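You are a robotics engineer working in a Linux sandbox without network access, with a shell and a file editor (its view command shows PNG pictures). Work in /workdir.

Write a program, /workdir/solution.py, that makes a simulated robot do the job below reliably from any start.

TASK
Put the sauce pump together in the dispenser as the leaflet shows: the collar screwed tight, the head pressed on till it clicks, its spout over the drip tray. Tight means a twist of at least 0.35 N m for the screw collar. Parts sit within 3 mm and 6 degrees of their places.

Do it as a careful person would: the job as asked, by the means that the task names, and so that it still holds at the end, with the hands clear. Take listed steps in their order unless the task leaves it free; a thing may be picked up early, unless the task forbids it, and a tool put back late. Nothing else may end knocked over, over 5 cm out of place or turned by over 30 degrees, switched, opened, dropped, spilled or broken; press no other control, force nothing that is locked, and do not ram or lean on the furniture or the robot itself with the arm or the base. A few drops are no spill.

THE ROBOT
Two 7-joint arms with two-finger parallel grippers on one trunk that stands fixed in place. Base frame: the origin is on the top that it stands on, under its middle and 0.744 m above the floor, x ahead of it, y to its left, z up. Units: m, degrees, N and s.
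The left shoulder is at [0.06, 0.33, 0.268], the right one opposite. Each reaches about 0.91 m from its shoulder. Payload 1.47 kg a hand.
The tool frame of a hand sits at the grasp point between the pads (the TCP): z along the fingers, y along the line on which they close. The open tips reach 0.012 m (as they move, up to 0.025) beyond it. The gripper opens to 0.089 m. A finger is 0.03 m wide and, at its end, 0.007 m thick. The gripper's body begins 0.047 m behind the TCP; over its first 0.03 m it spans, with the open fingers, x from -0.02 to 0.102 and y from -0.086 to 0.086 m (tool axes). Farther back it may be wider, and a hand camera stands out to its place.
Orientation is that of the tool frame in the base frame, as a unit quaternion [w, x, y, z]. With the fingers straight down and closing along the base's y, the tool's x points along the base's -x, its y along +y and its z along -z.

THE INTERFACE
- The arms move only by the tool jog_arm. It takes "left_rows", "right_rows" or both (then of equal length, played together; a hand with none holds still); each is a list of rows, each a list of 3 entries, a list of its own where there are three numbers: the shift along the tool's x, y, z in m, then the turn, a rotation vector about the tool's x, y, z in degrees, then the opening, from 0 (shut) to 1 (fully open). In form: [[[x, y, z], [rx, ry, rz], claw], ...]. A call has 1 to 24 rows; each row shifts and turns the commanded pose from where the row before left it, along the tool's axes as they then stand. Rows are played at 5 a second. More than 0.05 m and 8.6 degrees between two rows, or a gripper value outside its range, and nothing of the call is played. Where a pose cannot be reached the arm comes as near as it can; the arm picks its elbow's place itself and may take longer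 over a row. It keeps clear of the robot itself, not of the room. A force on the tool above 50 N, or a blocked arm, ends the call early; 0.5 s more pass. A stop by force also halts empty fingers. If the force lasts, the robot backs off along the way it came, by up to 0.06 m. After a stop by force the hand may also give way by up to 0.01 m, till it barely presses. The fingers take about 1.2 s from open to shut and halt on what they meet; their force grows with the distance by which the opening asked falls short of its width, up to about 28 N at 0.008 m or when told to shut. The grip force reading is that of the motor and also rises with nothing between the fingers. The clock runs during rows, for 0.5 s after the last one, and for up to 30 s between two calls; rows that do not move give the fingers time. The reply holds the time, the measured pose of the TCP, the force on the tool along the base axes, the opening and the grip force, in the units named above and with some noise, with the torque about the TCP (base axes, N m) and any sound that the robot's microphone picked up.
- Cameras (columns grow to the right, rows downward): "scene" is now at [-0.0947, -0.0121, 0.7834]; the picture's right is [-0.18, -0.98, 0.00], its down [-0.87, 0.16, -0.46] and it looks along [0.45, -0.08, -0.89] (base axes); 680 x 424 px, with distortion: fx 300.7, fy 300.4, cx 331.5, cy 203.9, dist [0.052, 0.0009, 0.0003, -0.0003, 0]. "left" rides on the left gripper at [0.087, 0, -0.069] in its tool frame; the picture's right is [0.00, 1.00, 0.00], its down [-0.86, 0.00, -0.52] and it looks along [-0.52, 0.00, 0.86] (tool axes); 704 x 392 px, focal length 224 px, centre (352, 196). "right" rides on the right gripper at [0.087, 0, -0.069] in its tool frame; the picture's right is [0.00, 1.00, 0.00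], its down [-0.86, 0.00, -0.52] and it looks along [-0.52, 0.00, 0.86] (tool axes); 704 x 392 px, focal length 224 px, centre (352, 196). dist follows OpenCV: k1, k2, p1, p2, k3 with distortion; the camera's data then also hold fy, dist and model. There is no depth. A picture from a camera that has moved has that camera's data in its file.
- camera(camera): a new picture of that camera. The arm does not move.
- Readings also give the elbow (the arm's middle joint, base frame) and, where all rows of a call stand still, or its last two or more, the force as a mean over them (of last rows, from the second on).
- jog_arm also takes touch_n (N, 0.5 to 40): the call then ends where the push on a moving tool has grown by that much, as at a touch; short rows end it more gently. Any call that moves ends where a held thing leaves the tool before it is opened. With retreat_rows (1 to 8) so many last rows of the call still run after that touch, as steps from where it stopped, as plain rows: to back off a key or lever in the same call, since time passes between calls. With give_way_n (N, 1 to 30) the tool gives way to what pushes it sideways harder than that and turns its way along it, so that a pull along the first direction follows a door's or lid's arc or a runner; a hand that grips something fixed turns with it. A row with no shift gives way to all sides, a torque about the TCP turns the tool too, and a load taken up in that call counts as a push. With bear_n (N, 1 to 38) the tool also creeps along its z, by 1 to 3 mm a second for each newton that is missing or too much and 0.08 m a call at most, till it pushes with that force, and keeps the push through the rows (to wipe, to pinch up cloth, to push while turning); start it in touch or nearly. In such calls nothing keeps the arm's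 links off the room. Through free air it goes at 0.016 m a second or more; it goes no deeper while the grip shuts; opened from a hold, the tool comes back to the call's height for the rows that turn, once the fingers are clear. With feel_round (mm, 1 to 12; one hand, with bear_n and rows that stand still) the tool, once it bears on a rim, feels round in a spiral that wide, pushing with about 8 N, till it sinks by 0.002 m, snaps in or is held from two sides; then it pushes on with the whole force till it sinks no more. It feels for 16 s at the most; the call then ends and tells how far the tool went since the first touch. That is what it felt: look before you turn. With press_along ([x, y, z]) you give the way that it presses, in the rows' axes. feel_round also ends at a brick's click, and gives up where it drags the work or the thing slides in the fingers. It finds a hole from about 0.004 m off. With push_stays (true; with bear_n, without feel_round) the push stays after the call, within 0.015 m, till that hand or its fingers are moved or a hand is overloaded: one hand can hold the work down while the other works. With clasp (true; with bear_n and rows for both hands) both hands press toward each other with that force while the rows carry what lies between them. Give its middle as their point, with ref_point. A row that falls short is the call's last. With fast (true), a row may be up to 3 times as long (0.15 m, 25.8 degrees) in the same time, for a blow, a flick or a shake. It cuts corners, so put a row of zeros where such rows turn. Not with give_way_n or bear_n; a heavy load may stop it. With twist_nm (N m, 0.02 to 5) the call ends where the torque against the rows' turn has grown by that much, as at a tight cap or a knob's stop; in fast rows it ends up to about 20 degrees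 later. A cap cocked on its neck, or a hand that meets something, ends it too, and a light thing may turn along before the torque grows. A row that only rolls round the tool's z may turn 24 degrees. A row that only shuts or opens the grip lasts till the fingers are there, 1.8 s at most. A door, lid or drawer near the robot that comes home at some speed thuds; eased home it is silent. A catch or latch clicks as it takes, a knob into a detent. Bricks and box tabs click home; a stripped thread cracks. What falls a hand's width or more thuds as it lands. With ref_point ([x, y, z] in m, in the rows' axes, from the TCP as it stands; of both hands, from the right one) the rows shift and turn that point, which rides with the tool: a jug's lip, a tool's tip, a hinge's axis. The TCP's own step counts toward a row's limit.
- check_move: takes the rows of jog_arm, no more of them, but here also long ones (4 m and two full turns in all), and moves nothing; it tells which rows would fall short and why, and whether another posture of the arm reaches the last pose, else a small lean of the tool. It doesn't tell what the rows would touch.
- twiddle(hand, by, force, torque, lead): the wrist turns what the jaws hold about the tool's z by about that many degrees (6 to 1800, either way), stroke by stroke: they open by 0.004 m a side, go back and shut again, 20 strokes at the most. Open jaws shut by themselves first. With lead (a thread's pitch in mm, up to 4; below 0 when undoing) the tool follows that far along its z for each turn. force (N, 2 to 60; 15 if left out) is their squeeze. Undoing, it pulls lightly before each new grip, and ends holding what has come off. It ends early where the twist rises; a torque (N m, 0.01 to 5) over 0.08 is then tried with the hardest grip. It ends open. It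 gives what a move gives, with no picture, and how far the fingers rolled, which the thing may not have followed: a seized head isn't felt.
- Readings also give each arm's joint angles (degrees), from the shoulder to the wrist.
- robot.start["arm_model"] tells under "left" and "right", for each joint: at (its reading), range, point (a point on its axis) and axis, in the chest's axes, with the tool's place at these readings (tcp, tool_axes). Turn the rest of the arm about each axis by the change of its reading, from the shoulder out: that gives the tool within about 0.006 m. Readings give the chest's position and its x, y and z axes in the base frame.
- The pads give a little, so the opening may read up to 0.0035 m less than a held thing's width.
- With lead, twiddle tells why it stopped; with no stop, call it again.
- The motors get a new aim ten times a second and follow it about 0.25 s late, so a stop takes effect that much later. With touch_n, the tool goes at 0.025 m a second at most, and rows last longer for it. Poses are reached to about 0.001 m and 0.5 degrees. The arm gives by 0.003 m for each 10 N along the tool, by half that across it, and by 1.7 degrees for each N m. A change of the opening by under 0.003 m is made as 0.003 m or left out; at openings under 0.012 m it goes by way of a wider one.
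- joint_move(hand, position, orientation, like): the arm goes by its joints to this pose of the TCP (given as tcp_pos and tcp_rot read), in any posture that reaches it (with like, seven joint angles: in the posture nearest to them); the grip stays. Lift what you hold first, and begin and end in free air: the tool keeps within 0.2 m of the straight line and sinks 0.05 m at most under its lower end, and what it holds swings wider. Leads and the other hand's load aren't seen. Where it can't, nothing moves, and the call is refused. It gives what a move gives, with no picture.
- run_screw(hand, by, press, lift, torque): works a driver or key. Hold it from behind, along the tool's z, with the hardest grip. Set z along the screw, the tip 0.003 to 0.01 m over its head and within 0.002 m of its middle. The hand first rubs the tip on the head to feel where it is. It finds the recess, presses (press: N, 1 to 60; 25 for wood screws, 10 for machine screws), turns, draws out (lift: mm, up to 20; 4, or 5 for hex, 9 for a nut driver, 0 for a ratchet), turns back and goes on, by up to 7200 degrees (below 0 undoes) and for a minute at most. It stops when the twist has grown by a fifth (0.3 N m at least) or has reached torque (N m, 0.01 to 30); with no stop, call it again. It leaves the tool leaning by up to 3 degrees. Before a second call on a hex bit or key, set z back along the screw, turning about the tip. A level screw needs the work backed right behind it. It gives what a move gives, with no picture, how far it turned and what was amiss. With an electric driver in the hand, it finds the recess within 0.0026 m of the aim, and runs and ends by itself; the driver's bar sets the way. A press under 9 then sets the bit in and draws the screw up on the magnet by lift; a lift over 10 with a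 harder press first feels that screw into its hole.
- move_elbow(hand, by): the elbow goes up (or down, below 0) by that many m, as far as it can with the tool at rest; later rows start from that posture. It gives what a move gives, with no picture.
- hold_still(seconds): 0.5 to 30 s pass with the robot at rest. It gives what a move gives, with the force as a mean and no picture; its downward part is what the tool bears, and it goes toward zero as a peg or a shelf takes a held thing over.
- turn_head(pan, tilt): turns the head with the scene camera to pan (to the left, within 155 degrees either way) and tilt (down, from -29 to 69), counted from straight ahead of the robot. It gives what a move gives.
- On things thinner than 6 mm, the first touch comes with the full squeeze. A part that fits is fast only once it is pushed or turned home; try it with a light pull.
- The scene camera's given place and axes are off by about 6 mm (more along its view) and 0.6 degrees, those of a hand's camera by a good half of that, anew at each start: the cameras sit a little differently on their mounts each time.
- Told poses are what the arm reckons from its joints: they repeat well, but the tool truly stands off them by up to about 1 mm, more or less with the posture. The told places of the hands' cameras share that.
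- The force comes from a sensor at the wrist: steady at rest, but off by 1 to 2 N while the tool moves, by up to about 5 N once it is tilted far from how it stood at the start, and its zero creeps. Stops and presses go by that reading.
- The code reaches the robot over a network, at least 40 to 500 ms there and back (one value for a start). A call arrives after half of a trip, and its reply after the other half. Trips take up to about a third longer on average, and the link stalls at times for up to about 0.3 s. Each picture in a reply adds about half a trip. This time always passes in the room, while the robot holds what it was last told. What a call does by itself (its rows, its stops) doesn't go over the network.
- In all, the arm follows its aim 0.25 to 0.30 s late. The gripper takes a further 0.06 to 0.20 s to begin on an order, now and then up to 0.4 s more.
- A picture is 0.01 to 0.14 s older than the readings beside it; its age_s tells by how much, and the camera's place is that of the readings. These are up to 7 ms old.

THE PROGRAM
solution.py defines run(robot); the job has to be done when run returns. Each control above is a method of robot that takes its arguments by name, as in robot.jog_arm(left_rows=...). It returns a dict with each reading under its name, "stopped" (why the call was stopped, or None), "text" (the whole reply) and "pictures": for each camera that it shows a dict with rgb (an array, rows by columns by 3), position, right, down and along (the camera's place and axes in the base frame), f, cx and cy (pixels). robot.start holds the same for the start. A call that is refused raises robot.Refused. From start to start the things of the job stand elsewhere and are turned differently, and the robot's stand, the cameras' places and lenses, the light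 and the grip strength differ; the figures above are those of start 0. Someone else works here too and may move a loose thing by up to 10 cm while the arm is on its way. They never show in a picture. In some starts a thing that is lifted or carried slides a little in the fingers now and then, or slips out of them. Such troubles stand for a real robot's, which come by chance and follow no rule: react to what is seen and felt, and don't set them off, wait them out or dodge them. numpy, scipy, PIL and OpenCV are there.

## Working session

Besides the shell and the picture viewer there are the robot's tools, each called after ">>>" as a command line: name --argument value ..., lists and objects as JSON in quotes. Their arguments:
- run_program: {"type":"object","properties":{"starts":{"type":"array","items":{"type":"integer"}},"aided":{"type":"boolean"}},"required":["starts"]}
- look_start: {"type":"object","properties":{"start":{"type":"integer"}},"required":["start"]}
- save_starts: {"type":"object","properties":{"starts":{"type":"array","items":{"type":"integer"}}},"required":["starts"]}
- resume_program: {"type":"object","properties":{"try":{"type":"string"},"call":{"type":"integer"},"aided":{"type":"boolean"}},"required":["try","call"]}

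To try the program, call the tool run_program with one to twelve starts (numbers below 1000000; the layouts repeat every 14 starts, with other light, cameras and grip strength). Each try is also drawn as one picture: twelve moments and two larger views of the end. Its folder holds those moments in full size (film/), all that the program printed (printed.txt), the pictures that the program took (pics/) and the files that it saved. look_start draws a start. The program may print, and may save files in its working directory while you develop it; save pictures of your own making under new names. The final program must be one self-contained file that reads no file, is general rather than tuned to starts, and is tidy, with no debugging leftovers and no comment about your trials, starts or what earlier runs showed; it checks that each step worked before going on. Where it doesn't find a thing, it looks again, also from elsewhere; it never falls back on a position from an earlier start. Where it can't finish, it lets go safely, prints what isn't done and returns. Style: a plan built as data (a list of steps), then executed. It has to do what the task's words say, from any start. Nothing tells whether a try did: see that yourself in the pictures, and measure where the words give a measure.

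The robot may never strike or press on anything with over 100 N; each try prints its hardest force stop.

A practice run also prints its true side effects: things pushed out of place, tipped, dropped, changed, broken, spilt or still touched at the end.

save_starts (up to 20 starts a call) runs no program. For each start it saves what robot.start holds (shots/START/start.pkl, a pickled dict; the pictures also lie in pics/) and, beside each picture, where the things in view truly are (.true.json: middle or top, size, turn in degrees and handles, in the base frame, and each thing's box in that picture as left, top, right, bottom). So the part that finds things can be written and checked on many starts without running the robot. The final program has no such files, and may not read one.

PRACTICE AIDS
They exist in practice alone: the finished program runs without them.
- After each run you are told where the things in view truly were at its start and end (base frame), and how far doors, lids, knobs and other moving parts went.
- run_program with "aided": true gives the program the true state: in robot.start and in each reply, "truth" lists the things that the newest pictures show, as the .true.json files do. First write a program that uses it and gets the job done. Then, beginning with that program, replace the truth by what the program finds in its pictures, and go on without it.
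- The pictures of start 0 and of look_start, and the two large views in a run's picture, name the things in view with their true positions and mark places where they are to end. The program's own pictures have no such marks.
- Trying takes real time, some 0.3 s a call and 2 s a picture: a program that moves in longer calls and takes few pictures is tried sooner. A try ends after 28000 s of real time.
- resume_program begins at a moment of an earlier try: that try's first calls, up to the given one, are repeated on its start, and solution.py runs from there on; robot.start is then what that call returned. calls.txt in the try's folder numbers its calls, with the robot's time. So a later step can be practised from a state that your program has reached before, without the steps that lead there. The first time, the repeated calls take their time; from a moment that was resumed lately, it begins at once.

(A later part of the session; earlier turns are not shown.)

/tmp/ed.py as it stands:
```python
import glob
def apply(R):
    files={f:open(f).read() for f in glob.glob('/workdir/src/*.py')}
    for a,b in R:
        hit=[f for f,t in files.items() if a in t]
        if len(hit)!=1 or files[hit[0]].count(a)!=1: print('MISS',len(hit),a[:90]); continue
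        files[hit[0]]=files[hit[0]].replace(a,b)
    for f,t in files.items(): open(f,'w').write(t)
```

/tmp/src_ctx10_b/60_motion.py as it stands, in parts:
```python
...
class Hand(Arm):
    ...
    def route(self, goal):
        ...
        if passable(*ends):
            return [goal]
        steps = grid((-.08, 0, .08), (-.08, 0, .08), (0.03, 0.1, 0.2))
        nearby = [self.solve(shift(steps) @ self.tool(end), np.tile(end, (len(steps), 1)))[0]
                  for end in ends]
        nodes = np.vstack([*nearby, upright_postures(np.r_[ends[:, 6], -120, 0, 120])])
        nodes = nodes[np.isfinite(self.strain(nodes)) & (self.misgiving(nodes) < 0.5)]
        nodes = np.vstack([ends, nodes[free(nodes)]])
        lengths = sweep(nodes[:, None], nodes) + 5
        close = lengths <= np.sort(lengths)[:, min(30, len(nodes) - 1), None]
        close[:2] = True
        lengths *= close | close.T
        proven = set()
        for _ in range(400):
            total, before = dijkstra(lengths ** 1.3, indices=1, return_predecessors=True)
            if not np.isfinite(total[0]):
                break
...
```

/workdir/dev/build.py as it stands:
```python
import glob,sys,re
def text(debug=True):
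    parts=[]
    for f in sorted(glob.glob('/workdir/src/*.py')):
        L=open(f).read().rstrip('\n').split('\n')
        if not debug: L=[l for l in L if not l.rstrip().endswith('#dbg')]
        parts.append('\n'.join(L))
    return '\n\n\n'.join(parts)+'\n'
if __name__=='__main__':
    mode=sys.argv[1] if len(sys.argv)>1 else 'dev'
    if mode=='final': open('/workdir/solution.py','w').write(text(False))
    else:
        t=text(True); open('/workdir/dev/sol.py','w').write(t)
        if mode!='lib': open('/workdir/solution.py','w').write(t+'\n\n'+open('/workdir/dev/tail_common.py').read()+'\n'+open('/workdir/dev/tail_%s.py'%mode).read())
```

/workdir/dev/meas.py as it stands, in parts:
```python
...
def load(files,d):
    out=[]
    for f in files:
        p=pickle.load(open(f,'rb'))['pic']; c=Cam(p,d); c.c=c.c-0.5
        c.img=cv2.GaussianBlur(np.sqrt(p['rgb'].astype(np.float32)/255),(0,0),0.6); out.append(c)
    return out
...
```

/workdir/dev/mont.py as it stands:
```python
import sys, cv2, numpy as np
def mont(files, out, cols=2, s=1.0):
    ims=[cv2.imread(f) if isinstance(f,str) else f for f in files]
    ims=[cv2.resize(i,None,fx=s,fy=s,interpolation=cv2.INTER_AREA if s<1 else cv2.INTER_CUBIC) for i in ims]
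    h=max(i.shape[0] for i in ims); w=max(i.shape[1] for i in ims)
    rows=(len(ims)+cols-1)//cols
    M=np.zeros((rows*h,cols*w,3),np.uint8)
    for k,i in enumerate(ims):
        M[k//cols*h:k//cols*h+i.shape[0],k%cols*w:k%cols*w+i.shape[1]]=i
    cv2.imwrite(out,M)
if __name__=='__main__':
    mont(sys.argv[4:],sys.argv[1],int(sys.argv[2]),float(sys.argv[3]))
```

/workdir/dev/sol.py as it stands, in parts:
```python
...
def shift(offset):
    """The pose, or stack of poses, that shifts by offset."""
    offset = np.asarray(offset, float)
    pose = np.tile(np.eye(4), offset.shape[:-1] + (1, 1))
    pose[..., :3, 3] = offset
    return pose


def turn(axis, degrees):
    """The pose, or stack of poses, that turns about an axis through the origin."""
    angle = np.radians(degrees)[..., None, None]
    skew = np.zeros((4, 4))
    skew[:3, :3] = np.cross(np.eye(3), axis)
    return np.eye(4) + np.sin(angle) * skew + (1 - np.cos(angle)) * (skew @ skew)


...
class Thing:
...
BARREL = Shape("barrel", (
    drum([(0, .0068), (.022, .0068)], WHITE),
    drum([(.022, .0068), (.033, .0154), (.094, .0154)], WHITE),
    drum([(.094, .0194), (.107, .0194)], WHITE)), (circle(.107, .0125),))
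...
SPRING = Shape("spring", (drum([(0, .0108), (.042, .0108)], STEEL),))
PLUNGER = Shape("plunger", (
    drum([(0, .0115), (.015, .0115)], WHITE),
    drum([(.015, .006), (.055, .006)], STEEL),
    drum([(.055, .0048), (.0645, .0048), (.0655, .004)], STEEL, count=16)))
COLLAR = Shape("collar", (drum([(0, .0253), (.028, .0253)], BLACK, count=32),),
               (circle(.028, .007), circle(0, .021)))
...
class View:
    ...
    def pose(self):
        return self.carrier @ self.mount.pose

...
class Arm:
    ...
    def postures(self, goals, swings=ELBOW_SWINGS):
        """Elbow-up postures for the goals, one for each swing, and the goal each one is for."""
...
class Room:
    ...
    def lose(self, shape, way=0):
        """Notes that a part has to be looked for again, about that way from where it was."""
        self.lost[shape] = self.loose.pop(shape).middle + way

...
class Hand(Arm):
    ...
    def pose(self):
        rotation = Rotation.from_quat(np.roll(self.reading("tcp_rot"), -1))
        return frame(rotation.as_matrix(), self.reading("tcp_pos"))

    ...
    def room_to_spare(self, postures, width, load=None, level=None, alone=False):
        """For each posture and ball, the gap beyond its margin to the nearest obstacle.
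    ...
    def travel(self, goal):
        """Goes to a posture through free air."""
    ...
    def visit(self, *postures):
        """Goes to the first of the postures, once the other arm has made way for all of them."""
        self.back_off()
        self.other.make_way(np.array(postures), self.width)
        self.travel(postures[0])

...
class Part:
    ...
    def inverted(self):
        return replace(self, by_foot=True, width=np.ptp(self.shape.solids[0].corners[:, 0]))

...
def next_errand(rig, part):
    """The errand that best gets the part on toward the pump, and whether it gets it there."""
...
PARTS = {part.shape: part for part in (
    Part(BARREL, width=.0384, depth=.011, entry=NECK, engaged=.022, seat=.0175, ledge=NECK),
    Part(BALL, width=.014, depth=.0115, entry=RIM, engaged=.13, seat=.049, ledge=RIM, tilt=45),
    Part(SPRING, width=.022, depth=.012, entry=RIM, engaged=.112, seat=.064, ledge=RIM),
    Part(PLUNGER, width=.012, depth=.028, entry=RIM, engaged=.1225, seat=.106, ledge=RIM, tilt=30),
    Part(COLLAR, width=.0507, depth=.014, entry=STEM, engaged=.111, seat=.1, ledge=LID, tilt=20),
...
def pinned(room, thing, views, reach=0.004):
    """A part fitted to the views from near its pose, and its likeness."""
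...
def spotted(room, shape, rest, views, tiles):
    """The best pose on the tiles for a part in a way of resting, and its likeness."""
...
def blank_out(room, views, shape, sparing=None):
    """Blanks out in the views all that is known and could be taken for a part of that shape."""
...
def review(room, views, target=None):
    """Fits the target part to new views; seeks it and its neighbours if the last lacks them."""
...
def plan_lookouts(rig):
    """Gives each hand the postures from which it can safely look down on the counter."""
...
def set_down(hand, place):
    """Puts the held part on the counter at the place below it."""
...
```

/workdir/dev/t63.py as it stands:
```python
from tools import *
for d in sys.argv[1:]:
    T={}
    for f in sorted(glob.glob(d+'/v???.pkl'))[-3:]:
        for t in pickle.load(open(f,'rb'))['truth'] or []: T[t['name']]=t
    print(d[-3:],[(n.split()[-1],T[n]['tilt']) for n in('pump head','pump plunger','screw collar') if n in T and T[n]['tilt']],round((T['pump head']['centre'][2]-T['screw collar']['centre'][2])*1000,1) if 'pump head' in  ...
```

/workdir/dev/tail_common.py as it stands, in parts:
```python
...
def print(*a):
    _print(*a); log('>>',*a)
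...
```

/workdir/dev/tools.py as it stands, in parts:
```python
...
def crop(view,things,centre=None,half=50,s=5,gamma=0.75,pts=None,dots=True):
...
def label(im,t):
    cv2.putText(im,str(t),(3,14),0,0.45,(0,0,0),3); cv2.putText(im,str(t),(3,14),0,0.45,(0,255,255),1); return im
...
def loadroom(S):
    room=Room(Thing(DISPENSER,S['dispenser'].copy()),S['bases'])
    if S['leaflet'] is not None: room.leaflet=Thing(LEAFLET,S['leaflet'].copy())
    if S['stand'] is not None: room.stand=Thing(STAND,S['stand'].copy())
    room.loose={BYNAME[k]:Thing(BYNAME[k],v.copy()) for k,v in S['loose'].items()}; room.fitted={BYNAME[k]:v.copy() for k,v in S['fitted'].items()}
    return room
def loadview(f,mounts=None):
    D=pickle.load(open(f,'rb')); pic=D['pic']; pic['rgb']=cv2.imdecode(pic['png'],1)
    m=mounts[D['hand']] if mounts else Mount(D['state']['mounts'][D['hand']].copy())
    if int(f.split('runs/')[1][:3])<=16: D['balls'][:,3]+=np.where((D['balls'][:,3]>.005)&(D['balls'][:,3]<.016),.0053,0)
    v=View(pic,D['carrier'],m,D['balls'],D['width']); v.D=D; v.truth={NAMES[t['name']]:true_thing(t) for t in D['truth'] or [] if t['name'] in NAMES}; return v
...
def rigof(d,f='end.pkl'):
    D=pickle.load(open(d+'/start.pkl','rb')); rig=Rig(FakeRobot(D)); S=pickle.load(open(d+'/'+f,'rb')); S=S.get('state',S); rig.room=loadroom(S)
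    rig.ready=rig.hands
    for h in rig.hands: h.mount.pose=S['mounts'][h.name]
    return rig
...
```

```bash
cd /workdir; for s in 312 316 317 320 325; do grep -o "picture.*" runs/054_start$s/log.txt | awk '{r=$NF; if(r!=p) printf "%s:%s:%s  ",$2,$4,r; p=r}'; echo; done; python - <<'E'
import pickle
D=pickle.load(open('/workdir/runs/054_start312/start.pkl','rb')); print(D.keys())
V=pickle.load(open('/workdir/runs/054_start312/v000.pkl','rb')); print({k:type(v) for k,v in V['pic'].items()})
E
```

```text
0:survey:rss=178  1:survey:rss=180  3:survey:rss=390  11:pick:rss=404  14:hand:rss=413  29:hand:rss=425  
0:survey:rss=178  1:survey:rss=179  4:survey:rss=187  5:survey:rss=193  6:survey:rss=228  7:survey:rss=230  8:survey:rss=444  18:hand:rss=482  51:pick:rss=593  54:hand:rss=594  
0:survey:rss=178  1:survey:rss=180  4:survey:rss=187  5:survey:rss=405  7:survey:rss=441  10:survey:rss=458  47:hand:rss=585  
0:survey:rss=367  3:survey:rss=394  6:survey:rss=432  10:survey:rss=449  11:survey:rss=457  12:survey:rss=475  13:survey:rss=482  18:survey:rss=512  20:survey:rss=524  21:survey:rss=530  
0:survey:rss=177  1:survey:rss=179  4:survey:rss=187  5:survey:rss=192  6:survey:rss=248  10:survey:rss=252  11:survey:rss=466  12:survey:rss=489  
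dict_keys(['stopped', 'text', 'time', 'left_tcp_pos', 'left_tcp_rot', 'left_force', 'left_ft_torque', 'left_gripper_width', 'left_grasp_force', 'left_joint angles', 'left_elbow', 'right_tcp_pos', 'right_tcp_rot', 'right_force', 'right_ft_torque', 'right_gripper_width', 'right_grasp_force', 'right_joint angles', 'right_elbow', 'chest position', 'chest axes', 'head pan, tilt', 'truth', 'pictures', 'arm_model'])
{'position': <class 'numpy.ndarray'>, 'right': <class 'numpy.ndarray'>, 'down': <class 'numpy.ndarray'>, 'along': <class 'numpy.ndarray'>, 'f': <class 'float'>, 'cx': <class 'float'>, 'cy': <class 'float'>, 'age_s': <class 'float'>, 'png': <class 'numpy.ndarray'>}
```

```bash
cd /workdir; cat > /tmp/e3.py <<'E'
import sys; sys.path.insert(0,'/tmp')
from ed import apply
apply([
('''        arm is taken to have made way.
        """
''','''        arm is taken to have made way.
        """
        if len(postures) > BATCH:
            return np.vstack([self.room_to_spare(postures[k:k + BATCH], width, load, level, alone)
                              for k in range(0, len(postures), BATCH)])
'''),
('''ROUTE_MARGIN = 0.02
''','''ROUTE_MARGIN = 0.02
BATCH = 128  # postures that are checked at once, to spare memory
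'''),
])
E
python /tmp/e3.py; cat > dev/t85.py <<'E'
from tools import *
import tracemalloc
rig=rigof('/workdir/runs/054_start320','s02.pkl'); tracemalloc.start()
def m(name,f):
    tracemalloc.reset_peak(); a=tracemalloc.get_traced_memory()[0]; t=time.time(); r=f(); c,p=tracemalloc.get_traced_memory()
    print('%-16s peak +%4.0f MB %.1fs'%(name,(p-a)/1e6,time.time()-t),flush=True); return r
m('look',lambda:plan_lookouts(rig))
for sh in (BARREL,SPRING,PLUNGER):
    e,_=m('errand',lambda:next_errand(rig,PARTS[sh]))
    m('visit',lambda:e.hand.visit(e.departure,e.arrival)); m('go',lambda:e.hand.travel(e.arrival))
E
cd dev; python t85.py; python t63.py ../runs/054_*
```

```text
look             peak +   9 MB 0.9s
errand           peak +   9 MB 0.6s
visit            peak +  43 MB 1.4s
go               peak +   5 MB 0.0s
errand           peak +   9 MB 0.4s
visit            peak +  41 MB 3.2s
go               peak +  42 MB 3.6s
errand           peak +   3 MB 1.1s
visit            peak +  44 MB 1.4s
go               peak +   8 MB 0.0s
312 [] 60.0 | 313 [] 61.0 | 314 [] 60.0 | 315 [] 60.0 | 316 [('head', 1)] 60.0 | 317 [('head', 1)] 59.0 | 318 [('head', 1)] 60.0 | 319 [] 60.0 | 320 [] 60.0 | 321 [] 60.0 | 322 [] 60.0 | 325 [] 60.0 | 
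```

```bash
cd /workdir; python dev/build.py main; python -c "import solution"; cp -r src /tmp/src_ctx10_c
```

```text
(no output)
```

>>> run_program --starts '[323,324,326,327,328,329,330,331,332,333,334,335]' --aided true

```text
start 323: the program ran to its end; ended at 533 s after 342 calls; force stops 0; side effects: none; picture: runs/055_start323/film.png
truly, at the start (base frame, m): pump barrel middle [0.322, -0.002, 0.045], turned 49.0 degrees; valve ball middle [0.063, 0.141, -0.001], turned 152.0 degrees; pump spring middle [0.155, -0.143, 0.013], turned -136.0 degrees; pump plunger middle [0.439, -0.334, 0.024], turned -117.0 degrees; portion ring middle [0.517, -0.478, -0.001], turned -9.0 degrees; screw collar middle [0.332, -0.342, 0.006], turned -148.0 degrees; pump head middle [0.566, -0.292, 0.006], turned -7.0 degrees; sauce pump leaflet middle [0.637, -0.067, 0.124], turned -55.0 degrees; drying stand middle [0.174, 0.015, 0.023], turned -58.0 degrees
truly, at the end (base frame, m): pump plunger middle [0.333, -0.175, 0.133], turned -90.0 degrees; portion ring middle [0.333, -0.175, 0.13], turned 23.0 degrees; screw collar middle [0.333, -0.175, 0.109], turned 117.0 degrees; pump head middle [0.304, -0.193, 0.168], turned -58.0 degrees
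The pump is put together.

start 324: the program ran to its end; ended at 661 s after 364 calls; force stops 0; side effects: none; picture: runs/055_start324/film.png
truly, at the start (base frame, m): pump barrel middle [0.097, -0.216, 0.05], turned 106.0 degrees; valve ball middle [0.347, -0.143, 0.006], turned 6.0 degrees; pump spring middle [0.482, -0.212, 0.017], turned -70.0 degrees; pump plunger middle [0.176, -0.286, 0.029], turned -111.0 degrees; portion ring middle [0.419, -0.384, 0.003], turned -172.0 degrees; screw collar middle [0.492, -0.337, 0.01], turned 30.0 degrees; pump head middle [0.555, -0.466, 0.011], turned -60.0 degrees; sauce pump leaflet middle [0.535, 0.056, 0.129], turned -53.0 degrees; drying stand middle [0.163, -0.062, 0.027], turned -46.0 degrees
truly, at the end (base frame, m): pump barrel middle [0.359, -0.213, 0.07], turned 118.0 degrees; pump plunger middle [0.359, -0.214, 0.138], turned -82.0 degrees; portion ring middle [0.359, -0.214, 0.134], turned -143.0 degrees; screw collar middle [0.359, -0.214, 0.113], turned -131.0 degrees; pump head middle [0.333, -0.237, 0.173], turned -47.0 degrees
Trying to screw the collar tight on the neck: the collar has moved.
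The pump is put together.

start 326: the program ran to its end; ended at 1232 s after 783 calls; force stops 0; side effects: none; picture: runs/055_start326/film.png
truly, at the start (base frame, m): pump barrel middle [0.281, -0.149, 0.046], turned 128.0 degrees; valve ball middle [0.396, 0.025, -0.001], turned 69.0 degrees; pump spring middle [0.419, -0.243, 0.013], turned -110.0 degrees; pump plunger middle [0.668, -0.075, 0.025], turned -165.0 degrees; portion ring middle [0.692, -0.199, -0.001], turned -39.0 degrees; screw collar middle [0.553, -0.333, 0.006], turned -47.0 degrees; pump head middle [0.684, -0.321, 0.007], turned 21.0 degrees; sauce pump leaflet middle [0.437, 0.159, 0.125], turned -5.0 degrees; drying stand middle [0.248, -0.063, 0.023], turned -11.0 degrees
truly, at the end (base frame, m): pump plunger middle [0.495, -0.073, 0.134], turned -164.0 degrees; portion ring middle [0.495, -0.073, 0.13], turned -21.0 degrees; screw collar middle [0.496, -0.074, 0.109], turned 53.0 degrees; pump head middle [0.489, -0.107, 0.17], turned -10.0 degrees; sauce pump leaflet middle [0.437, 0.159, 0.125], turned -5.0 degrees
Trying to put the spring into the barrel: the spring has slipped out of the fingers.
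Trying to screw the collar tight on the neck: the collar has slipped out of the fingers.
Trying to screw the collar tight on the neck: the collar does not go in.
Trying to screw the collar tight on the neck: the collar does not go in.
Trying to screw the collar tight on the neck: the collar does not go in.
Trying to screw the collar tight on the neck: the collar does not go in.
Trying to screw the collar tight on the neck: the collar does not go in.
Trying to screw the collar tight on the neck: the collar does not go in.
Trying to screw the collar tight on the neck: the collar has slipped out of the fingers.
The pump is put together.

start 327: the program ran to its end; ended at 533 s after 344 calls; force stops 0; side effects: none; picture: runs/055_start327/film.png
truly, at the start (base frame, m): pump barrel middle [0.77, 0.054, 0.049], turned -138.0 degrees; pump spring middle [0.657, 0.1, 0.017], turned 137.0 degrees; pump plunger middle [0.317, 0.311, 0.028], turned 122.0 degrees; portion ring middle [0.371, 0.109, 0.003], turned 8.0 degrees; screw collar middle [0.429, 0.353, 0.01], turned -113.0 degrees; pump head middle [0.229, 0.135, 0.01], turned -35.0 degrees; sauce pump leaflet middle [0.505, -0.103, 0.128], turned -171.0 degrees
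truly, at the end (base frame, m): pump plunger middle [0.518, 0.131, 0.137], turned 105.0 degrees; portion ring middle [0.518, 0.131, 0.133], turned 5.0 degrees; screw collar middle [0.519, 0.131, 0.112], turned 87.0 degrees; pump head middle [0.51, 0.164, 0.173], turned -167.0 degrees; sauce pump leaflet middle [0.505, -0.103, 0.128], turned -171.0 degrees
Parking the left arm: the left arm was stopped on its way: refused: it found no way there; nothing moved.
The pump is put together.

start 328: the program ran to its end; ended at 596 s after 408 calls; force stops 0; side effects: none; picture: runs/055_start328/film.png
truly, at the start (base frame, m): pump barrel middle [0.584, 0.22, 0.046], turned 135.0 degrees; valve ball middle [0.647, 0.403, 0.0], turned 126.0 degrees; pump spring middle [0.205, 0.223, 0.003], turned 53.0 degrees; pump plunger middle [0.12, 0.097, 0.025], turned -47.0 degrees; portion ring middle [0.359, 0.318, 0.0], turned -147.0 degrees; screw collar middle [0.06, -0.16, 0.007], turned 30.0 degrees; pump head middle [0.026, 0.133, 0.007], turned -106.0 degrees; sauce pump leaflet middle [0.573, -0.039, 0.125], turned -127.0 degrees; drying stand middle [0.523, 0.291, 0.024], turned -147.0 degrees
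truly, at the end (base frame, m): pump plunger middle [0.336, 0.128, 0.134], turned -75.0 degrees; portion ring middle [0.335, 0.128, 0.131], turned -160.0 degrees; screw collar middle [0.336, 0.129, 0.11], turned -111.0 degrees; pump head middle [0.317, 0.157, 0.17], turned -147.0 degrees
Trying to put the spring into the barrel: the fingers did not close on the spring.
The pump is put together.

start 329: the program ran to its end; ended at 539 s after 355 calls; force stops 0; side effects: none; picture: runs/055_start329/film.png
truly, at the start (base frame, m): pump barrel middle [0.799, 0.279, 0.048], turned -146.0 degrees; valve ball middle [0.471, 0.263, 0.001], turned -62.0 degrees; pump spring middle [0.353, 0.217, 0.005], turned 163.0 degrees; pump plunger middle [0.384, 0.238, 0.027], turned 92.0 degrees; portion ring middle [0.312, 0.284, 0.001], turned 119.0 degrees; screw collar middle [0.185, 0.148, 0.008], turned -128.0 degrees; pump head middle [0.18, -0.028, 0.009], turned -109.0 degrees; sauce pump leaflet middle [0.545, -0.144, 0.127], turned -167.0 degrees; drying stand middle [0.641, 0.166, 0.025], turned -168.0 degrees
truly, at the end (base frame, m): portion ring middle [0.409, 0.079, 0.132], turned 101.0 degrees; screw collar middle [0.409, 0.079, 0.111], turned 32.0 degrees; pump head middle [0.402, 0.113, 0.171], turned -168.0 degrees; sauce pump leaflet middle [0.545, -0.144, 0.127], turned -167.0 degrees
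The pump is put together.

start 330: the program ran to its end; ended at 573 s after 336 calls; force stops 0; side effects: none; picture: runs/055_start330/film.png
truly, at the start (base frame, m): pump barrel middle [0.201, -0.155, 0.056], turned 37.0 degrees; valve ball middle [0.456, -0.175, 0.001], turned -16.0 degrees; pump spring middle [0.514, -0.263, 0.015], turned 38.0 degrees; pump plunger middle [0.822, -0.258, 0.027], turned -100.0 degrees; portion ring middle [0.627, -0.277, 0.001], turned -7.0 degrees; screw collar middle [0.753, -0.276, 0.008], turned 163.0 degrees; pump head middle [0.776, -0.119, 0.009], turned -163.0 degrees; drying stand middle [0.299, -0.165, 0.025], turned 9.0 degrees; sauce pump leaflet middle [0.707, 0.183, 0.127], turned -18.0 degrees
truly, at the end (base frame, m): pump barrel middle [0.576, -0.082, 0.068], turned 72.0 degrees; valve ball middle [0.576, -0.082, 0.053], turned 24.0 degrees; portion ring middle [0.577, -0.081, 0.132], turned 1.0 degrees; screw collar middle [0.576, -0.082, 0.111], turned -2.0 degrees; pump head middle [0.572, -0.116, 0.171], turned -6.0 degrees
The pump is put together.

start 331: the program ran to its end; ended at 496 s after 359 calls; force stops 0; side effects: none; picture: runs/055_start331/film.png
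truly, at the start (base frame, m): pump barrel middle [0.306, 0.258, 0.061], turned 32.0 degrees; valve ball middle [0.366, 0.43, 0.007], turned -65.0 degrees; pump spring middle [0.451, 0.277, 0.021], turned -69.0 degrees; pump plunger middle [-0.098, -0.116, 0.032], turned -71.0 degrees; portion ring middle [0.064, 0.221, 0.007], turned -55.0 degrees; screw collar middle [0.202, 0.35, 0.014], turned 158.0 degrees; pump head middle [0.125, -0.02, 0.014], turned 31.0 degrees; sauce pump leaflet middle [0.501, 0.031, 0.132], turned -139.0 degrees; drying stand middle [0.39, 0.319, 0.031], turned -130.0 degrees
truly, at the end (base frame, m): pump barrel middle [0.244, 0.145, 0.073], turned 39.0 degrees; valve ball middle [0.244, 0.145, 0.058], turned -52.0 degrees; pump spring middle [0.243, 0.145, 0.088], turned -111.0 degrees; pump plunger middle [0.244, 0.145, 0.141], turned -137.0 degrees; portion ring middle [0.244, 0.145, 0.138], turned -158.0 degrees; screw collar middle [0.244, 0.145, 0.117], turned 30.0 degrees; pump head middle [0.219, 0.169, 0.176], turned -134.0 degrees; sauce pump leaflet middle [0.501, 0.031, 0.132], turned -139.0 degrees
Trying to push the plunger into the barrel: there is no free way for the right arm.
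The pump is put together.

start 332: the program ran to its end; ended at 490 s after 335 calls; force stops 0; side effects: none; picture: runs/055_start332/film.png
truly, at the start (base frame, m): pump barrel middle [0.141, -0.22, 0.051], turned -19.0 degrees; valve ball middle [0.188, -0.034, 0.004], turned -7.0 degrees; pump spring middle [0.236, 0.133, 0.018], turned 12.0 degrees; pump plunger middle [0.107, -0.079, 0.03], turned 105.0 degrees; portion ring middle [0.294, -0.325, 0.004], turned 12.0 degrees; screw collar middle [0.4, -0.23, 0.011], turned 149.0 degrees; pump head middle [0.471, -0.393, 0.012], turned -32.0 degrees; sauce pump leaflet middle [0.508, 0.052, 0.13], turned -42.0 degrees; drying stand middle [0.106, 0.076, 0.028], turned -53.0 degrees
truly, at the end (base frame, m): pump plunger middle [0.283, -0.098, 0.138], turned 125.0 degrees; portion ring middle [0.283, -0.098, 0.135], turned 18.0 degrees; screw collar middle [0.282, -0.098, 0.114], turned -33.0 degrees; pump head middle [0.255, -0.119, 0.174], turned -52.0 degrees; sauce pump leaflet middle [0.508, 0.052, 0.13], turned -42.0 degrees
Trying to press the head on till it clicks: the head is not where it was.
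The pump is put together.

start 333: the program ran to its end; ended at 629 s after 394 calls; force stops 0; side effects: none; picture: runs/055_start333/film.png
truly, at the start (base frame, m): pump barrel middle [0.287, 0.002, 0.047], turned -97.0 degrees; valve ball middle [0.299, -0.304, 0.001], turned -156.0 degrees; pump spring middle [0.231, 0.102, 0.015], turned -81.0 degrees; pump plunger middle [0.127, -0.08, 0.026], turned -142.0 degrees; portion ring middle [0.426, -0.388, 0.001], turned -168.0 degrees; screw collar middle [0.472, -0.226, 0.008], turned 68.0 degrees; pump head middle [0.532, -0.495, 0.008], turned 146.0 degrees; sauce pump leaflet middle [0.594, -0.027, 0.126], turned -38.0 degrees; drying stand middle [0.154, 0.019, 0.025], turned -54.0 degrees
truly, at the end (base frame, m): portion ring middle [0.326, -0.159, 0.132], turned -116.0 degrees; screw collar middle [0.326, -0.159, 0.111], turned -114.0 degrees; pump head middle [0.298, -0.178, 0.171], turned -55.0 degrees
Trying to put the spring into the barrel: the spring has slipped out of the fingers.
Trying to put the spring into the barrel: the spring has slipped out of the fingers.
Trying to put the spring into the barrel: there is no free way for the left arm.
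Trying to put the spring into the barrel: there is no free way for the left arm.
The pump is put together.

start 334: the program ran to its end; ended at 797 s after 406 calls; force stops 0; side effects: none; picture: runs/055_start334/film.png
truly, at the start (base frame, m): pump barrel middle [0.09, -0.003, 0.048], turned -29.0 degrees; valve ball middle [0.236, -0.017, 0.001], turned -74.0 degrees; pump spring middle [-0.002, -0.201, 0.015], turned 68.0 degrees; pump plunger middle [0.047, -0.559, 0.027], turned -129.0 degrees; portion ring middle [0.233, -0.474, 0.001], turned 162.0 degrees; screw collar middle [0.259, -0.56, 0.008], turned -141.0 degrees; pump head middle [0.186, -0.68, 0.009], turned 143.0 degrees; sauce pump leaflet middle [0.393, -0.275, 0.127], turned -92.0 degrees; drying stand middle [0.172, -0.02, 0.025], turned -93.0 degrees
truly, at the end (base frame, m): pump plunger middle [0.195, -0.266, 0.136], turned -12.0 degrees; portion ring middle [0.196, -0.266, 0.132], turned -126.0 degrees; screw collar middle [0.195, -0.266, 0.111], turned 102.0 degrees; pump head middle [0.161, -0.264, 0.172], turned -93.0 degrees
The pump is put together.

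start 335: the program ran to its end; ended at 540 s after 294 calls; force stops 0; side effects: none; picture: runs/055_start335/film.png
truly, at the start (base frame, m): pump barrel middle [0.168, 0.122, 0.044], turned -39.0 degrees; valve ball middle [0.174, 0.05, -0.003], turned 60.0 degrees; pump spring middle [0.006, -0.121, 0.011], turned 86.0 degrees; pump plunger middle [0.403, -0.206, 0.023], turned 142.0 degrees; portion ring middle [0.079, -0.219, -0.003], turned -134.0 degrees; screw collar middle [0.241, -0.297, 0.004], turned 124.0 degrees; pump head middle [0.395, -0.327, 0.005], turned 16.0 degrees; sauce pump leaflet middle [0.491, 0.01, 0.123], turned -59.0 degrees
truly, at the end (base frame, m): portion ring middle [0.265, -0.091, 0.128], turned 118.0 degrees; screw collar middle [0.265, -0.09, 0.107], turned -67.0 degrees; pump head middle [0.239, -0.113, 0.167], turned -49.0 degrees; sauce pump leaflet middle [0.491, 0.01, 0.123], turned -59.0 degrees
The pump is put together.
```

```bash
cd /workdir; for d in runs/055_*; do echo -n "$(grep -o "rss=.*" $d/log.txt | tail -1) "; done; echo; sed -n '/DONE push the plunger/,/DONE screw/p' runs/055_start326/log.txt | grep -E "sought|review collar|errand|DONE|>>|lost|in hand|gripped|SLID" | cut -c1-130 | head -34;  grep "lowered" runs/055_start326/log.txt | awk '{printf "%s ",$3}' | cut -c1-300
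```

```text
rss=404 rss=407 rss=356 rss=322 rss=399 rss=350 rss=335 rss=227 rss=373 rss=386 rss=369 rss=377 
DONE push the plunger into the barrel t=302
errand collar right True 2.2 tilt 0 lean 0 [ -0.  11.  -0. 120.  -0.  48.  45.] [ 30.   7.  -0. 108.  -0.  65.  56.]
   review collar 0.54 [-0.2 -0.2 -1. ] ('err', [-0.0, -0.6, -0.6], 'lean 0.0/0', '')
   review collar 0.47 [-0.1  0.2  0.1] ('err', [-0.1, -0.4, -0.5], 'lean 0.0/0', '')
   gripped collar 0.052 27.3 [ 0.1 -0.2  0.1]
   lost at [ 0.5524 -0.3335  0.1359] stopped (right hand): the held thing left the tool; the commanded pose is now the measured on
>> Trying to screw the collar tight on the neck: the collar has slipped out of the fingers.
   sought collar 90 0.47 [ 0.5877 -0.3305  0.0169]
   sought collar 90 0.51 [ 0.5873 -0.3313  0.017 ]
errand collar right False 3.4 tilt 60 lean 90 [  4.  49.  -0.  62.  -7.  98. -14.] [ -70.   44.   76.  132.   -0.   82. -129.]
   review collar 0.42 [-0.4  0.  -0.1] ('err', [-0.1, -0.3, -1.1], 'lean 90.0/90', '')
   review collar 0.36 [0.  0.2 0.4] ('err', [-0.0, -0.1, -0.7], 'lean 90.0/90', '')
   gripped collar 0.052 27.5 [ 0.  -0.4  0.2]
errand collar left True 2.2 tilt 0 lean 0 [  66.   26.   -0.   99.    0.   55. -100.] [ 43.  24.   0.  84.  -0.  72. -88.]
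   review collar 0.4 [ 0.4 -1.2  0.1] ('err', [-289.0, 134.0, -12.4], 'lean 0.3/90', '')
   review collar 0.37 [0.  0.1 0.1] ('err', [-289.0, 134.1, -12.3], 'lean 0.3/90', '')
   gripped collar 0.0504 27.1 [0.4 0.3 0.2]
   in hand ('err', [0.4, 0.1, 0.8], 'lean 0.3/180', '') 0.0504
>> Trying to screw the collar tight on the neck: the collar does not go in.
errand collar left True 2.1 tilt 0 lean 0 [  66.   26.   -0.   99.    1.   55. -100.] [ 43.  24.   0.  84.  -0.  72. -88.]
   review collar 0.41 [ 0.2 -0.1  0.1] ('err', [-0.1, -0.6, -0.3], 'lean 0.4/180', '')
   review collar 0.36 [0.1 0.1 0.1] ('err', [-0.1, -0.5, -0.2], 'lean 0.4/180', '')
   gripped collar 0.0499 27.9 [-0.2  0.1  0.6]
   in hand ('err', [0.3, -0.3, 1.2], 'lean 0.2/179', '') 0.0499
>> Trying to screw the collar tight on the neck: the collar does not go in.
errand collar left True 2.1 tilt 0 lean 0 [  66.   26.   -0.   99.    0.   55. -100.] [ 43.  24.   0.  84.  -0.  72. -88.]
   review collar 0.42 [-0.  -0.2  0. ] ('err', [-0.5, -0.6, -0.3], 'lean 0.3/180', '')
   review collar 0.36 [ 0.  -0.1  0.1] ('err', [-0.5, -0.6, -0.2], 'lean 0.3/180', '')
   gripped collar 0.0504 27.3 [-0.4  0.   0.6]
   in hand ('err', [0.4, -0.1, 0.4], 'lean 0.1/180', '') 0.0504
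>> Trying to screw the collar tight on the neck: the collar does not go in.
errand collar left True 2.1 tilt 0 lean 0 [ 66.  26.  -0.  99.   0.  55. -99.] [ 43.  24.   0.  84.  -0.  72. -88.]
   review collar 0.43 [-0.1 -0.2  0.1] ('err', [-0.5, 0.1, -0.3], 'lean 0.3/180', '')
   review collar 0.38 [ 0.1 -0.   0.1] ('err', [-0.5, 0.1, -0.2], 'lean 0.3/180', '')
0.0182 0.1242 0.1037 0.1199 0.1244 0.1595 0.1242 0.1242 0.1601 0.1628 0.1629 0.1631 0.1629 0.1242 0.1594 0.1241 0.1239 0.1281 0.1641 0.164 0.1639 0.164 0.1243 0.1596 0.1241 0.1602 0.1602 0.16 0.1599 0.1599 0.1599 0.1744 0.1747 0.1748 0.1745 0.1745 0.1748 0.1747 0.1636 0.1744 0.1241 0.1238 0.16 0.158
```

```bash
cd /workdir; sed -n '/DONE drop the ball/,/DONE put the spring/p' runs/055_start328/log.txt | grep -E "sought|review spring|errand|DONE|>>|lost|in hand|gripped|SLID|glide" | cut -c1-150 | head -24; echo; sed -n '/DONE drop the ball/,/DONE put the spring/p' runs/055_start333/log.txt | grep -E "errand|DONE|>>|lost|gripped" | cut -c1-150
```

```text
DONE drop the ball into the barrel t=151
errand spring right False 8.7 tilt 90 lean 90 [ 78.  27.   0.  98.  -0.  55. 114.] [ 45.   3.   0. 132.  -0.  45.   9.]
   review spring 0.71 [ 0.6 -0.4  0.5] ('err', [-0.4, -0.8, 0.5], 'lean 90.0/90', '')
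   glide [ 0.6 -0.5 69.9] off [-0.1 -0.3 -0.9] [ 0.1  0.1 -0.1] F [ 0.3 -0.2  0. ] q [ 76.  33.   2. 101.  -1.  45. 115.]  
   review spring 0.72 [0. 0. 0.] ('err', [-0.4, -0.8, 0.5], 'lean 90.0/90', '')
   glide [-0.3 -0.2 10.1] off [0.3 1.5 0.6] [-0.1 -0.1  0.3] F [ 0.8 -0.3 -0.4] q [ 76.  35.   2. 101.  -1.  45. 114.]  
   glide [ 0.6  1.4 19.8] off [-0.4 -0.7 -0.6] [ 0.2  0.2 -0.3] F [ 0.6  0.  -0.2] q [ 76.  36.   2. 102.  -1.  42. 114.]  
   gripped spring 0.0221 27.5 [ 0.4 -0.2  0.1]
   glide [ -0.1  -0.  -12. ] off [-0.1  0.1  0.7] [ 0.1 -0.  -0. ] F [ 0.4 -0.3 -0.3] q [ 76.  35.   2. 102.  -1.  43. 114.]  
   glide [ -0.4  -0.2 -88. ] off [-0.1 -0.5 -0.2] [-0.1  0.   0. ] F [ 0.5 -0.1  0. ] q [ 76.  27.   2.  99.  -1.  54. 114.]  
   glide [ 0.5 -0.1 88.6] off [ 0.5  0.3 -0.2] [-0.1 -0.2  0.3] F [ 0.9  0.  -0.2] q [ 44.  15.   2. 135.  -1.  31.  10.]  
   glide [-0.5 -0.1 21.8] off [ 0.7  0.2 17.2] [-0.1 -0.2  0.3] F [ 0.5 -0.2  0. ] q [ 44.  16.   2. 135.  -1.  30.  10.] stopped in row 4 (right hand
   glide [ -0.3   0.3 -92.4] off [-0.1 -1.1 -0.5] [0. 0. 0.] F [ 0.4 -0.5 -0.2] q [ 43.   3.   2. 132.  -0.  45.  10.]  
errand spring left True 8.0 tilt 30 lean 90 [ -33.   63.   69.  104.   -2.   72. -110.] [ 34.   5.  -0. 115.   3.  90.   6.]
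   review spring 0.69 [-0.  4.  0.] ('err', [-0.5, 0.7, 0.5], 'lean 89.9/90', '')
   glide [-57.5   2.8  30. ] off [ 0.6  0.1 -0.1] [-0.1  0.2 -0.2] F [ 1.2 -0.8  0. ] q [ -30.   68.   62.  102.   -5.   70. -114.]  
   review spring 0.74 [-0.4 -0.   0. ] ('err', [-0.9, 0.7, 0.5], 'lean 89.9/90', '')
   glide [-9.5  1.   6. ] off [-0.1 -0.5  0.3] [ 0.1 -0.4 -0.2] F [ 1.  -0.6  0.4] q [ -30.   68.   62.  103.   -6.   68. -114.]  
   glide [-21.1   0.4  12. ] off [-0.6 -0.3 -0.1] [-0.   0.1 -0.1] F [ 1.1 -0.9  0.2] q [ -29.   71.   59.  102.   -7.   67. -115.]  
   gripped spring 0.0 21.6 [ 1.4 -0.9  0.1]
>> Trying to put the spring into the barrel: the fingers did not close on the spring.
   glide [ 86.8   0.1 -50.1] off [-0.1  0.   0. ] [ 0.  -0.1  0. ] F [ 1.  -0.9 -0.3] q [ -34.   62.   68.  105.   -1.   72. -110.]  
   sought spring 90 0.59 [ 0.3304 -0.039   0.0035]
   sought spring 90 0.58 [ 0.3308 -0.0386  0.0035]

DONE drop the ball into the barrel t=150
errand spring right True 2.3 tilt 0 lean 0 [  68.    5.   -0.  125.    0.   50. -112.] [  33.  -29.    0.  148.    0.   61. -108.]
   gripped spring 0.0215 28.0 [ 0.3 -0.6  0.4]
   lost at [0.2862 0.0308 0.1418] stopped (right hand): the held thing left the tool; the commanded pose is now the measured one 0.0
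>> Trying to put the spring into the barrel: the spring has slipped out of the fingers.
errand spring right True 8.1 tilt 30 lean 90 [  13.   27.   34.  120.   43.   71. -138.] [ 29.   0.  -0. 120.   4.  89.   7.]
   gripped spring 0.0218 27.6 [ 0.3 -0.5 -0.2]
   lost at [ 0.3003 -0.0753  0.1498] stopped (right hand): the held thing left the tool; the commanded pose is now the measured one 0.0
>> Trying to put the spring into the barrel: the spring has slipped out of the fingers.
errand spring left True 9.5 tilt 30 lean 90 [ -81.   14.   96.  153.   64.   53. -143.] [49. 26. -0. 89. 29. 78. 60.]
>> Trying to put the spring into the barrel: there is no free way for the left arm.
errand spring left True 11.0 tilt 30 lean 90 [ -81.   14.   96.  153.   64.   53. -143.] [49. 26. -0. 89. 29. 78. 60.]
>> Trying to put the spring into the barrel: there is no free way for the left arm.
errand spring right True 5.7 tilt 45 lean 90 [ 81.  52. -32.  67.   9. 109. 156.] [ 34.  14.   0. 107.  -1. 104.  -2.]
   gripped spring 0.0218 28.0 [ 0.1 -0.6  0.5]
DONE put the spring into the barrel t=303
```

```bash
cd /workdir/dev; cat > t86.py <<'E'
from tools import *
d='/workdir/runs/055_start326'; I=[]
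for f in sorted(glob.glob(d+'/v???.pkl')):
    D=pickle.load(open(f,'rb')); t=[t for t in D['truth'] if t['name']=='screw collar']
    if not t or D['load'] or t[0]['centre'][2]>.05 or (t[0]['tilt']<45 and D['tag']!='pick collar'): continue
    v=loadview(f); room=loadroom(D['state']); t=t[0]
    if 45<t['tilt']<135: th,_=spotted(room,COLLAR,(90,0),[v],[np.r_[t['centre'][:2],room.top]])
    else: th=Thing(COLLAR,shift(np.r_[t['centre'][:2],room.top]))
    if th is None: continue
    a,sa=pinned(room,th,[v]); b,sb=pinned(room,Thing(COLLAR,th.pose@PARTS[COLLAR].inverted.end),[v])
    print(f[-8:],D['tag'],t['tilt'],round(sa,2),round(sb,2))
    if len(I)<8: I.append(label(crop(v,[a],None,40,3,gamma=.45),f[-7:-4]+' %.2f %.2f'%(sa,sb)))
d='/workdir/runs/055_start328'; F=[f for f in sorted(glob.glob(d+'/v???.pkl')) if pickle.load(open(f,'rb'))['tag']=='pick spring']
for f in F[2:6]:
    v=loadview(f); print(f[-8:],[(t['centre'],t['yaw']) for t in v.D['truth'] if 'spring' in t['name']])
cv2.imwrite('/workdir/v/a.png',np.vstack([np.hstack(I[k:k+4]) for k in (0,4)]))
E
python t86.py
```

```text
v032.pkl pick collar 0 0.54 0.35
v033.pkl pick collar 0 0.48 0.31
v035.pkl grip collar 90 0.48 0.47
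v036.pkl grip collar 90 0.35 0.22
v037.pkl pick collar 90 0.52 0.44
v038.pkl pick collar 90 0.47 0.36
v044.pkl pick collar 180 0.42 0.55
v045.pkl pick collar 180 0.37 0.48
v048.pkl pick collar 180 0.43 0.56
v049.pkl pick collar 180 0.36 0.51
v052.pkl pick collar 180 0.42 0.55
v053.pkl pick collar 180 0.37 0.49
v056.pkl pick collar 180 0.43 0.57
v057.pkl pick collar 180 0.38 0.5
v067.pkl grip collar 180 0.38 0.54
v068.pkl grip collar 180 0.44 0.53
v069.pkl pick collar 180 0.39 0.47
v070.pkl pick collar 180 0.36 0.47
v072.pkl pick collar 90 0.29 0.31
v073.pkl pick collar 90 0.46 0.4
v075.pkl pick collar 0 0.57 0.37
v076.pkl pick collar 0 0.57 0.35
v021.pkl [([0.39, 0.002, 0.003], 125.0)]
v022.pkl [([0.39, 0.002, 0.003], 125.0)]
v023.pkl [([0.33, -0.038, 0.003], 125.0)]
v024.pkl [([0.33, -0.038, 0.003], 125.0)]
```

View /workdir/v/a.png

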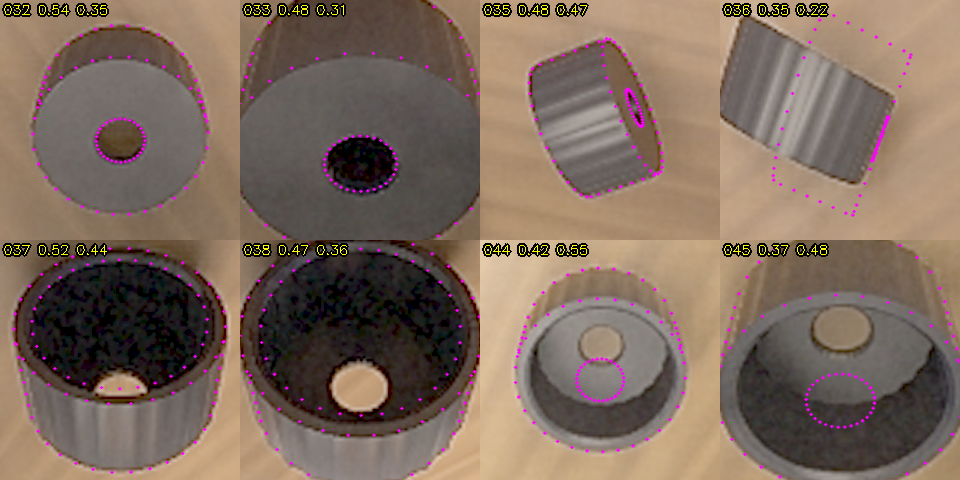

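```bash
cd /workdir; cat > /tmp/e4.py <<'E'
import sys; sys.path.insert(0,'/tmp')
from ed import apply
apply([
('''            fitted, _ = pinned(room, thing, views)
''','''            fitted, score = pinned(room, thing, views)
            if shape is COLLAR:  # its ends can be told apart only where one faces the camera
                other, rival = pinned(room, end_for_end(thing), views)
                fitted = other if rival > 1.08 * score else fitted
'''),
('''def pinned(room''','''def end_for_end(thing):
    return Thing(thing.shape, thing.pose @ shift(thing.shape.height * Z) @ turn(X, 180))


def pinned(room'''),
('[thing, Thing(thing.shape, thing.pose @ PARTS[thing.shape].inverted.end)]','[thing, end_for_end(thing)]'),
('''                set_down(hand, hand.errand.thing.pose)
''','''                set_down(hand, hand.errand.thing.pose)
                rig.room.lose(hand.errand.thing.shape)
'''),
('''puts what is held back where it came from and lifts the hands."""''','''puts back what is held, to be looked at anew, and lifts the hands."""'''),
])
E
python /tmp/e4.py; cd dev; for r in .022 .0228; do sed -i -E "s/\(circle\(.028, .007\), circle\(0, [.0-9]+\)/(circle(.028, .007), circle(0, $r)/" ../src/20_shapes.py; python t86.py | grep collar | awk '{printf "%s:%s/%s ",$4,$5,$6}'; echo; done; for s in 323 324 328; do grep -o "picture.*" ../runs/055_start$s/log.txt | awk '{r=$NF; if(r!=p) printf "%s:%s:%s  ",$2,$4,r; p=r}'; echo; done
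```

```text
0:0.54/0.34 0:0.48/0.31 90:0.47/0.48 90:0.35/0.18 90:0.52/0.44 90:0.48/0.37 180:0.42/0.55 180:0.37/0.42 180:0.43/0.55 180:0.36/0.46 180:0.42/0.56 180:0.37/0.45 180:0.43/0.55 180:0.38/0.47 180:0.38/0.57 180:0.44/0.56 180:0.39/0.51 180:0.36/0.48 90:0.42/0.35 90:0.46/0.42 0:0.57/0.41 0:0.57/0.35 
0:0.54/0.38 0:0.48/0.31 90:0.48/0.48 90:0.33/0.17 90:0.59/0.43 90:0.49/0.36 180:0.42/0.55 180:0.37/0.49 180:0.43/0.55 180:0.36/0.47 180:0.42/0.56 180:0.37/0.49 180:0.43/0.57 180:0.38/0.47 180:0.38/0.57 180:0.44/0.55 180:0.39/0.55 180:0.36/0.55 90:0.42/0.34 90:0.29/0.39 0:0.57/0.43 0:0.57/0.37 
0:survey:rss=164  5:survey:rss=165  6:survey:rss=205  8:pick:rss=404  
0:survey:rss=164  5:survey:rss=165  6:survey:rss=206  7:pick:rss=374  12:pick:rss=382  30:pick:rss=407  
0:survey:rss=164  5:survey:rss=165  6:survey:rss=206  21:pick:rss=371  28:hand:rss=377  43:pick:rss=399  
```

```bash
cd /workdir; sed -i 's/lengths = sweep(nodes\[:, None\], nodes) + 5/lengths = np.array([sweep(node, nodes) for node in nodes]) + 5/' src/60_motion.py; grep -c "for node in nodes" src/60_motion.py; cd dev; cat > t87.py <<'E'
from tools import *
d='/workdir/runs/055_start326'; I=[]
for k in (72,73):
    f=d+'/v%03d.pkl'%k; v=loadview(f); room=loadroom(v.D['state']); th=room.loose[COLLAR]
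    for x in (th,end_for_end(th)):
        a,sa=pinned(room,x,[v]); print(k,round(sa,2),end='; ')
print()
for ks in ((37,38),(44,45),(72,73),(75,76)):
    V=[loadview(d+'/v%03d.pkl'%k) for k in ks]; room=loadroom(V[0].D['state']); z=room.loose[COLLAR].pose[:3,2]
    for n in (1,2):
        review(room,V[:n],COLLAR); print(ks[n-1],round(z@room.loose[COLLAR].pose[:3,2],2),end='; ')
print()
# never flips an upright collar
R=[]
for f in sorted(glob.glob('/workdir/runs/0[345][2-7]_start*/v0[1-5]?.pkl')):
    D=pickle.load(open(f,'rb'))
    if D['tag']!='pick collar' or 'collar' not in D['state']['loose']: continue
    t=[t for t in D['truth'] or [] if t['name']=='screw collar']
    if not t or t[0]['tilt']>5: continue
    v=loadview(f); room=loadroom(D['state']); th=room.loose[COLLAR]; blank_out(room,[v],COLLAR,th)
    a=pinned(room,th,[v])[1]
    if a>.25: R.append(pinned(room,end_for_end(th),[v])[1]/a)
print(len(R),np.sort(R)[-8:].round(2))
E
python t87.py
```

```text
1
72 0.49; 72 0.49; 73 0.49; 73 0.47; 
37 -1.0; 38 -1.0; 44 -1.0; 45 -1.0; 72 1.0; 73 1.0; 75 1.0; 76 1.0; 
179 [0.78 0.79 0.79 0.79 0.79 0.8  0.83 0.85]
```

```bash
cd /workdir/dev; cat > t88.py <<'E'
from tools import *
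d='/workdir/runs/055_start326'; I=[]
for k in (72,73):
    f=d+'/v%03d.pkl'%k; v=loadview(f); room=loadroom(v.D['state']); th=room.loose[COLLAR]
    for x in (th,end_for_end(th)):
        a,sa=pinned(room,x,[v]); I.append(label(crop(v,[a],None,50,2.4,gamma=.4),'%d %.2f'%(k,sa)))
cv2.imwrite('/workdir/v/a.png',np.hstack(I))
E
python t88.py
```

```text
(no output)
```

View /workdir/v/a.png

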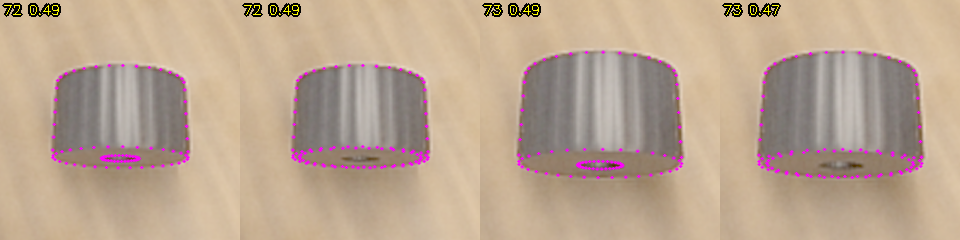

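```bash
cd /workdir; sed -i -E "s/\(circle\(.028, .007\), circle\(0, [.0-9]+\)/(circle(.028, .007), circle(0, .0215)/" src/20_shapes.py; cd dev; python t87.py; cd ..; python dev/build.py main; python -c "import solution"; cp -r src /tmp/src_ctx10_d
```

```text
72 0.49; 72 0.47; 73 0.49; 73 0.42; 
37 -1.0; 38 -1.0; 44 -1.0; 45 -1.0; 72 1.0; 73 1.0; 75 1.0; 76 1.0; 
179 [0.74 0.74 0.75 0.75 0.76 0.76 0.78 0.8 ]
```

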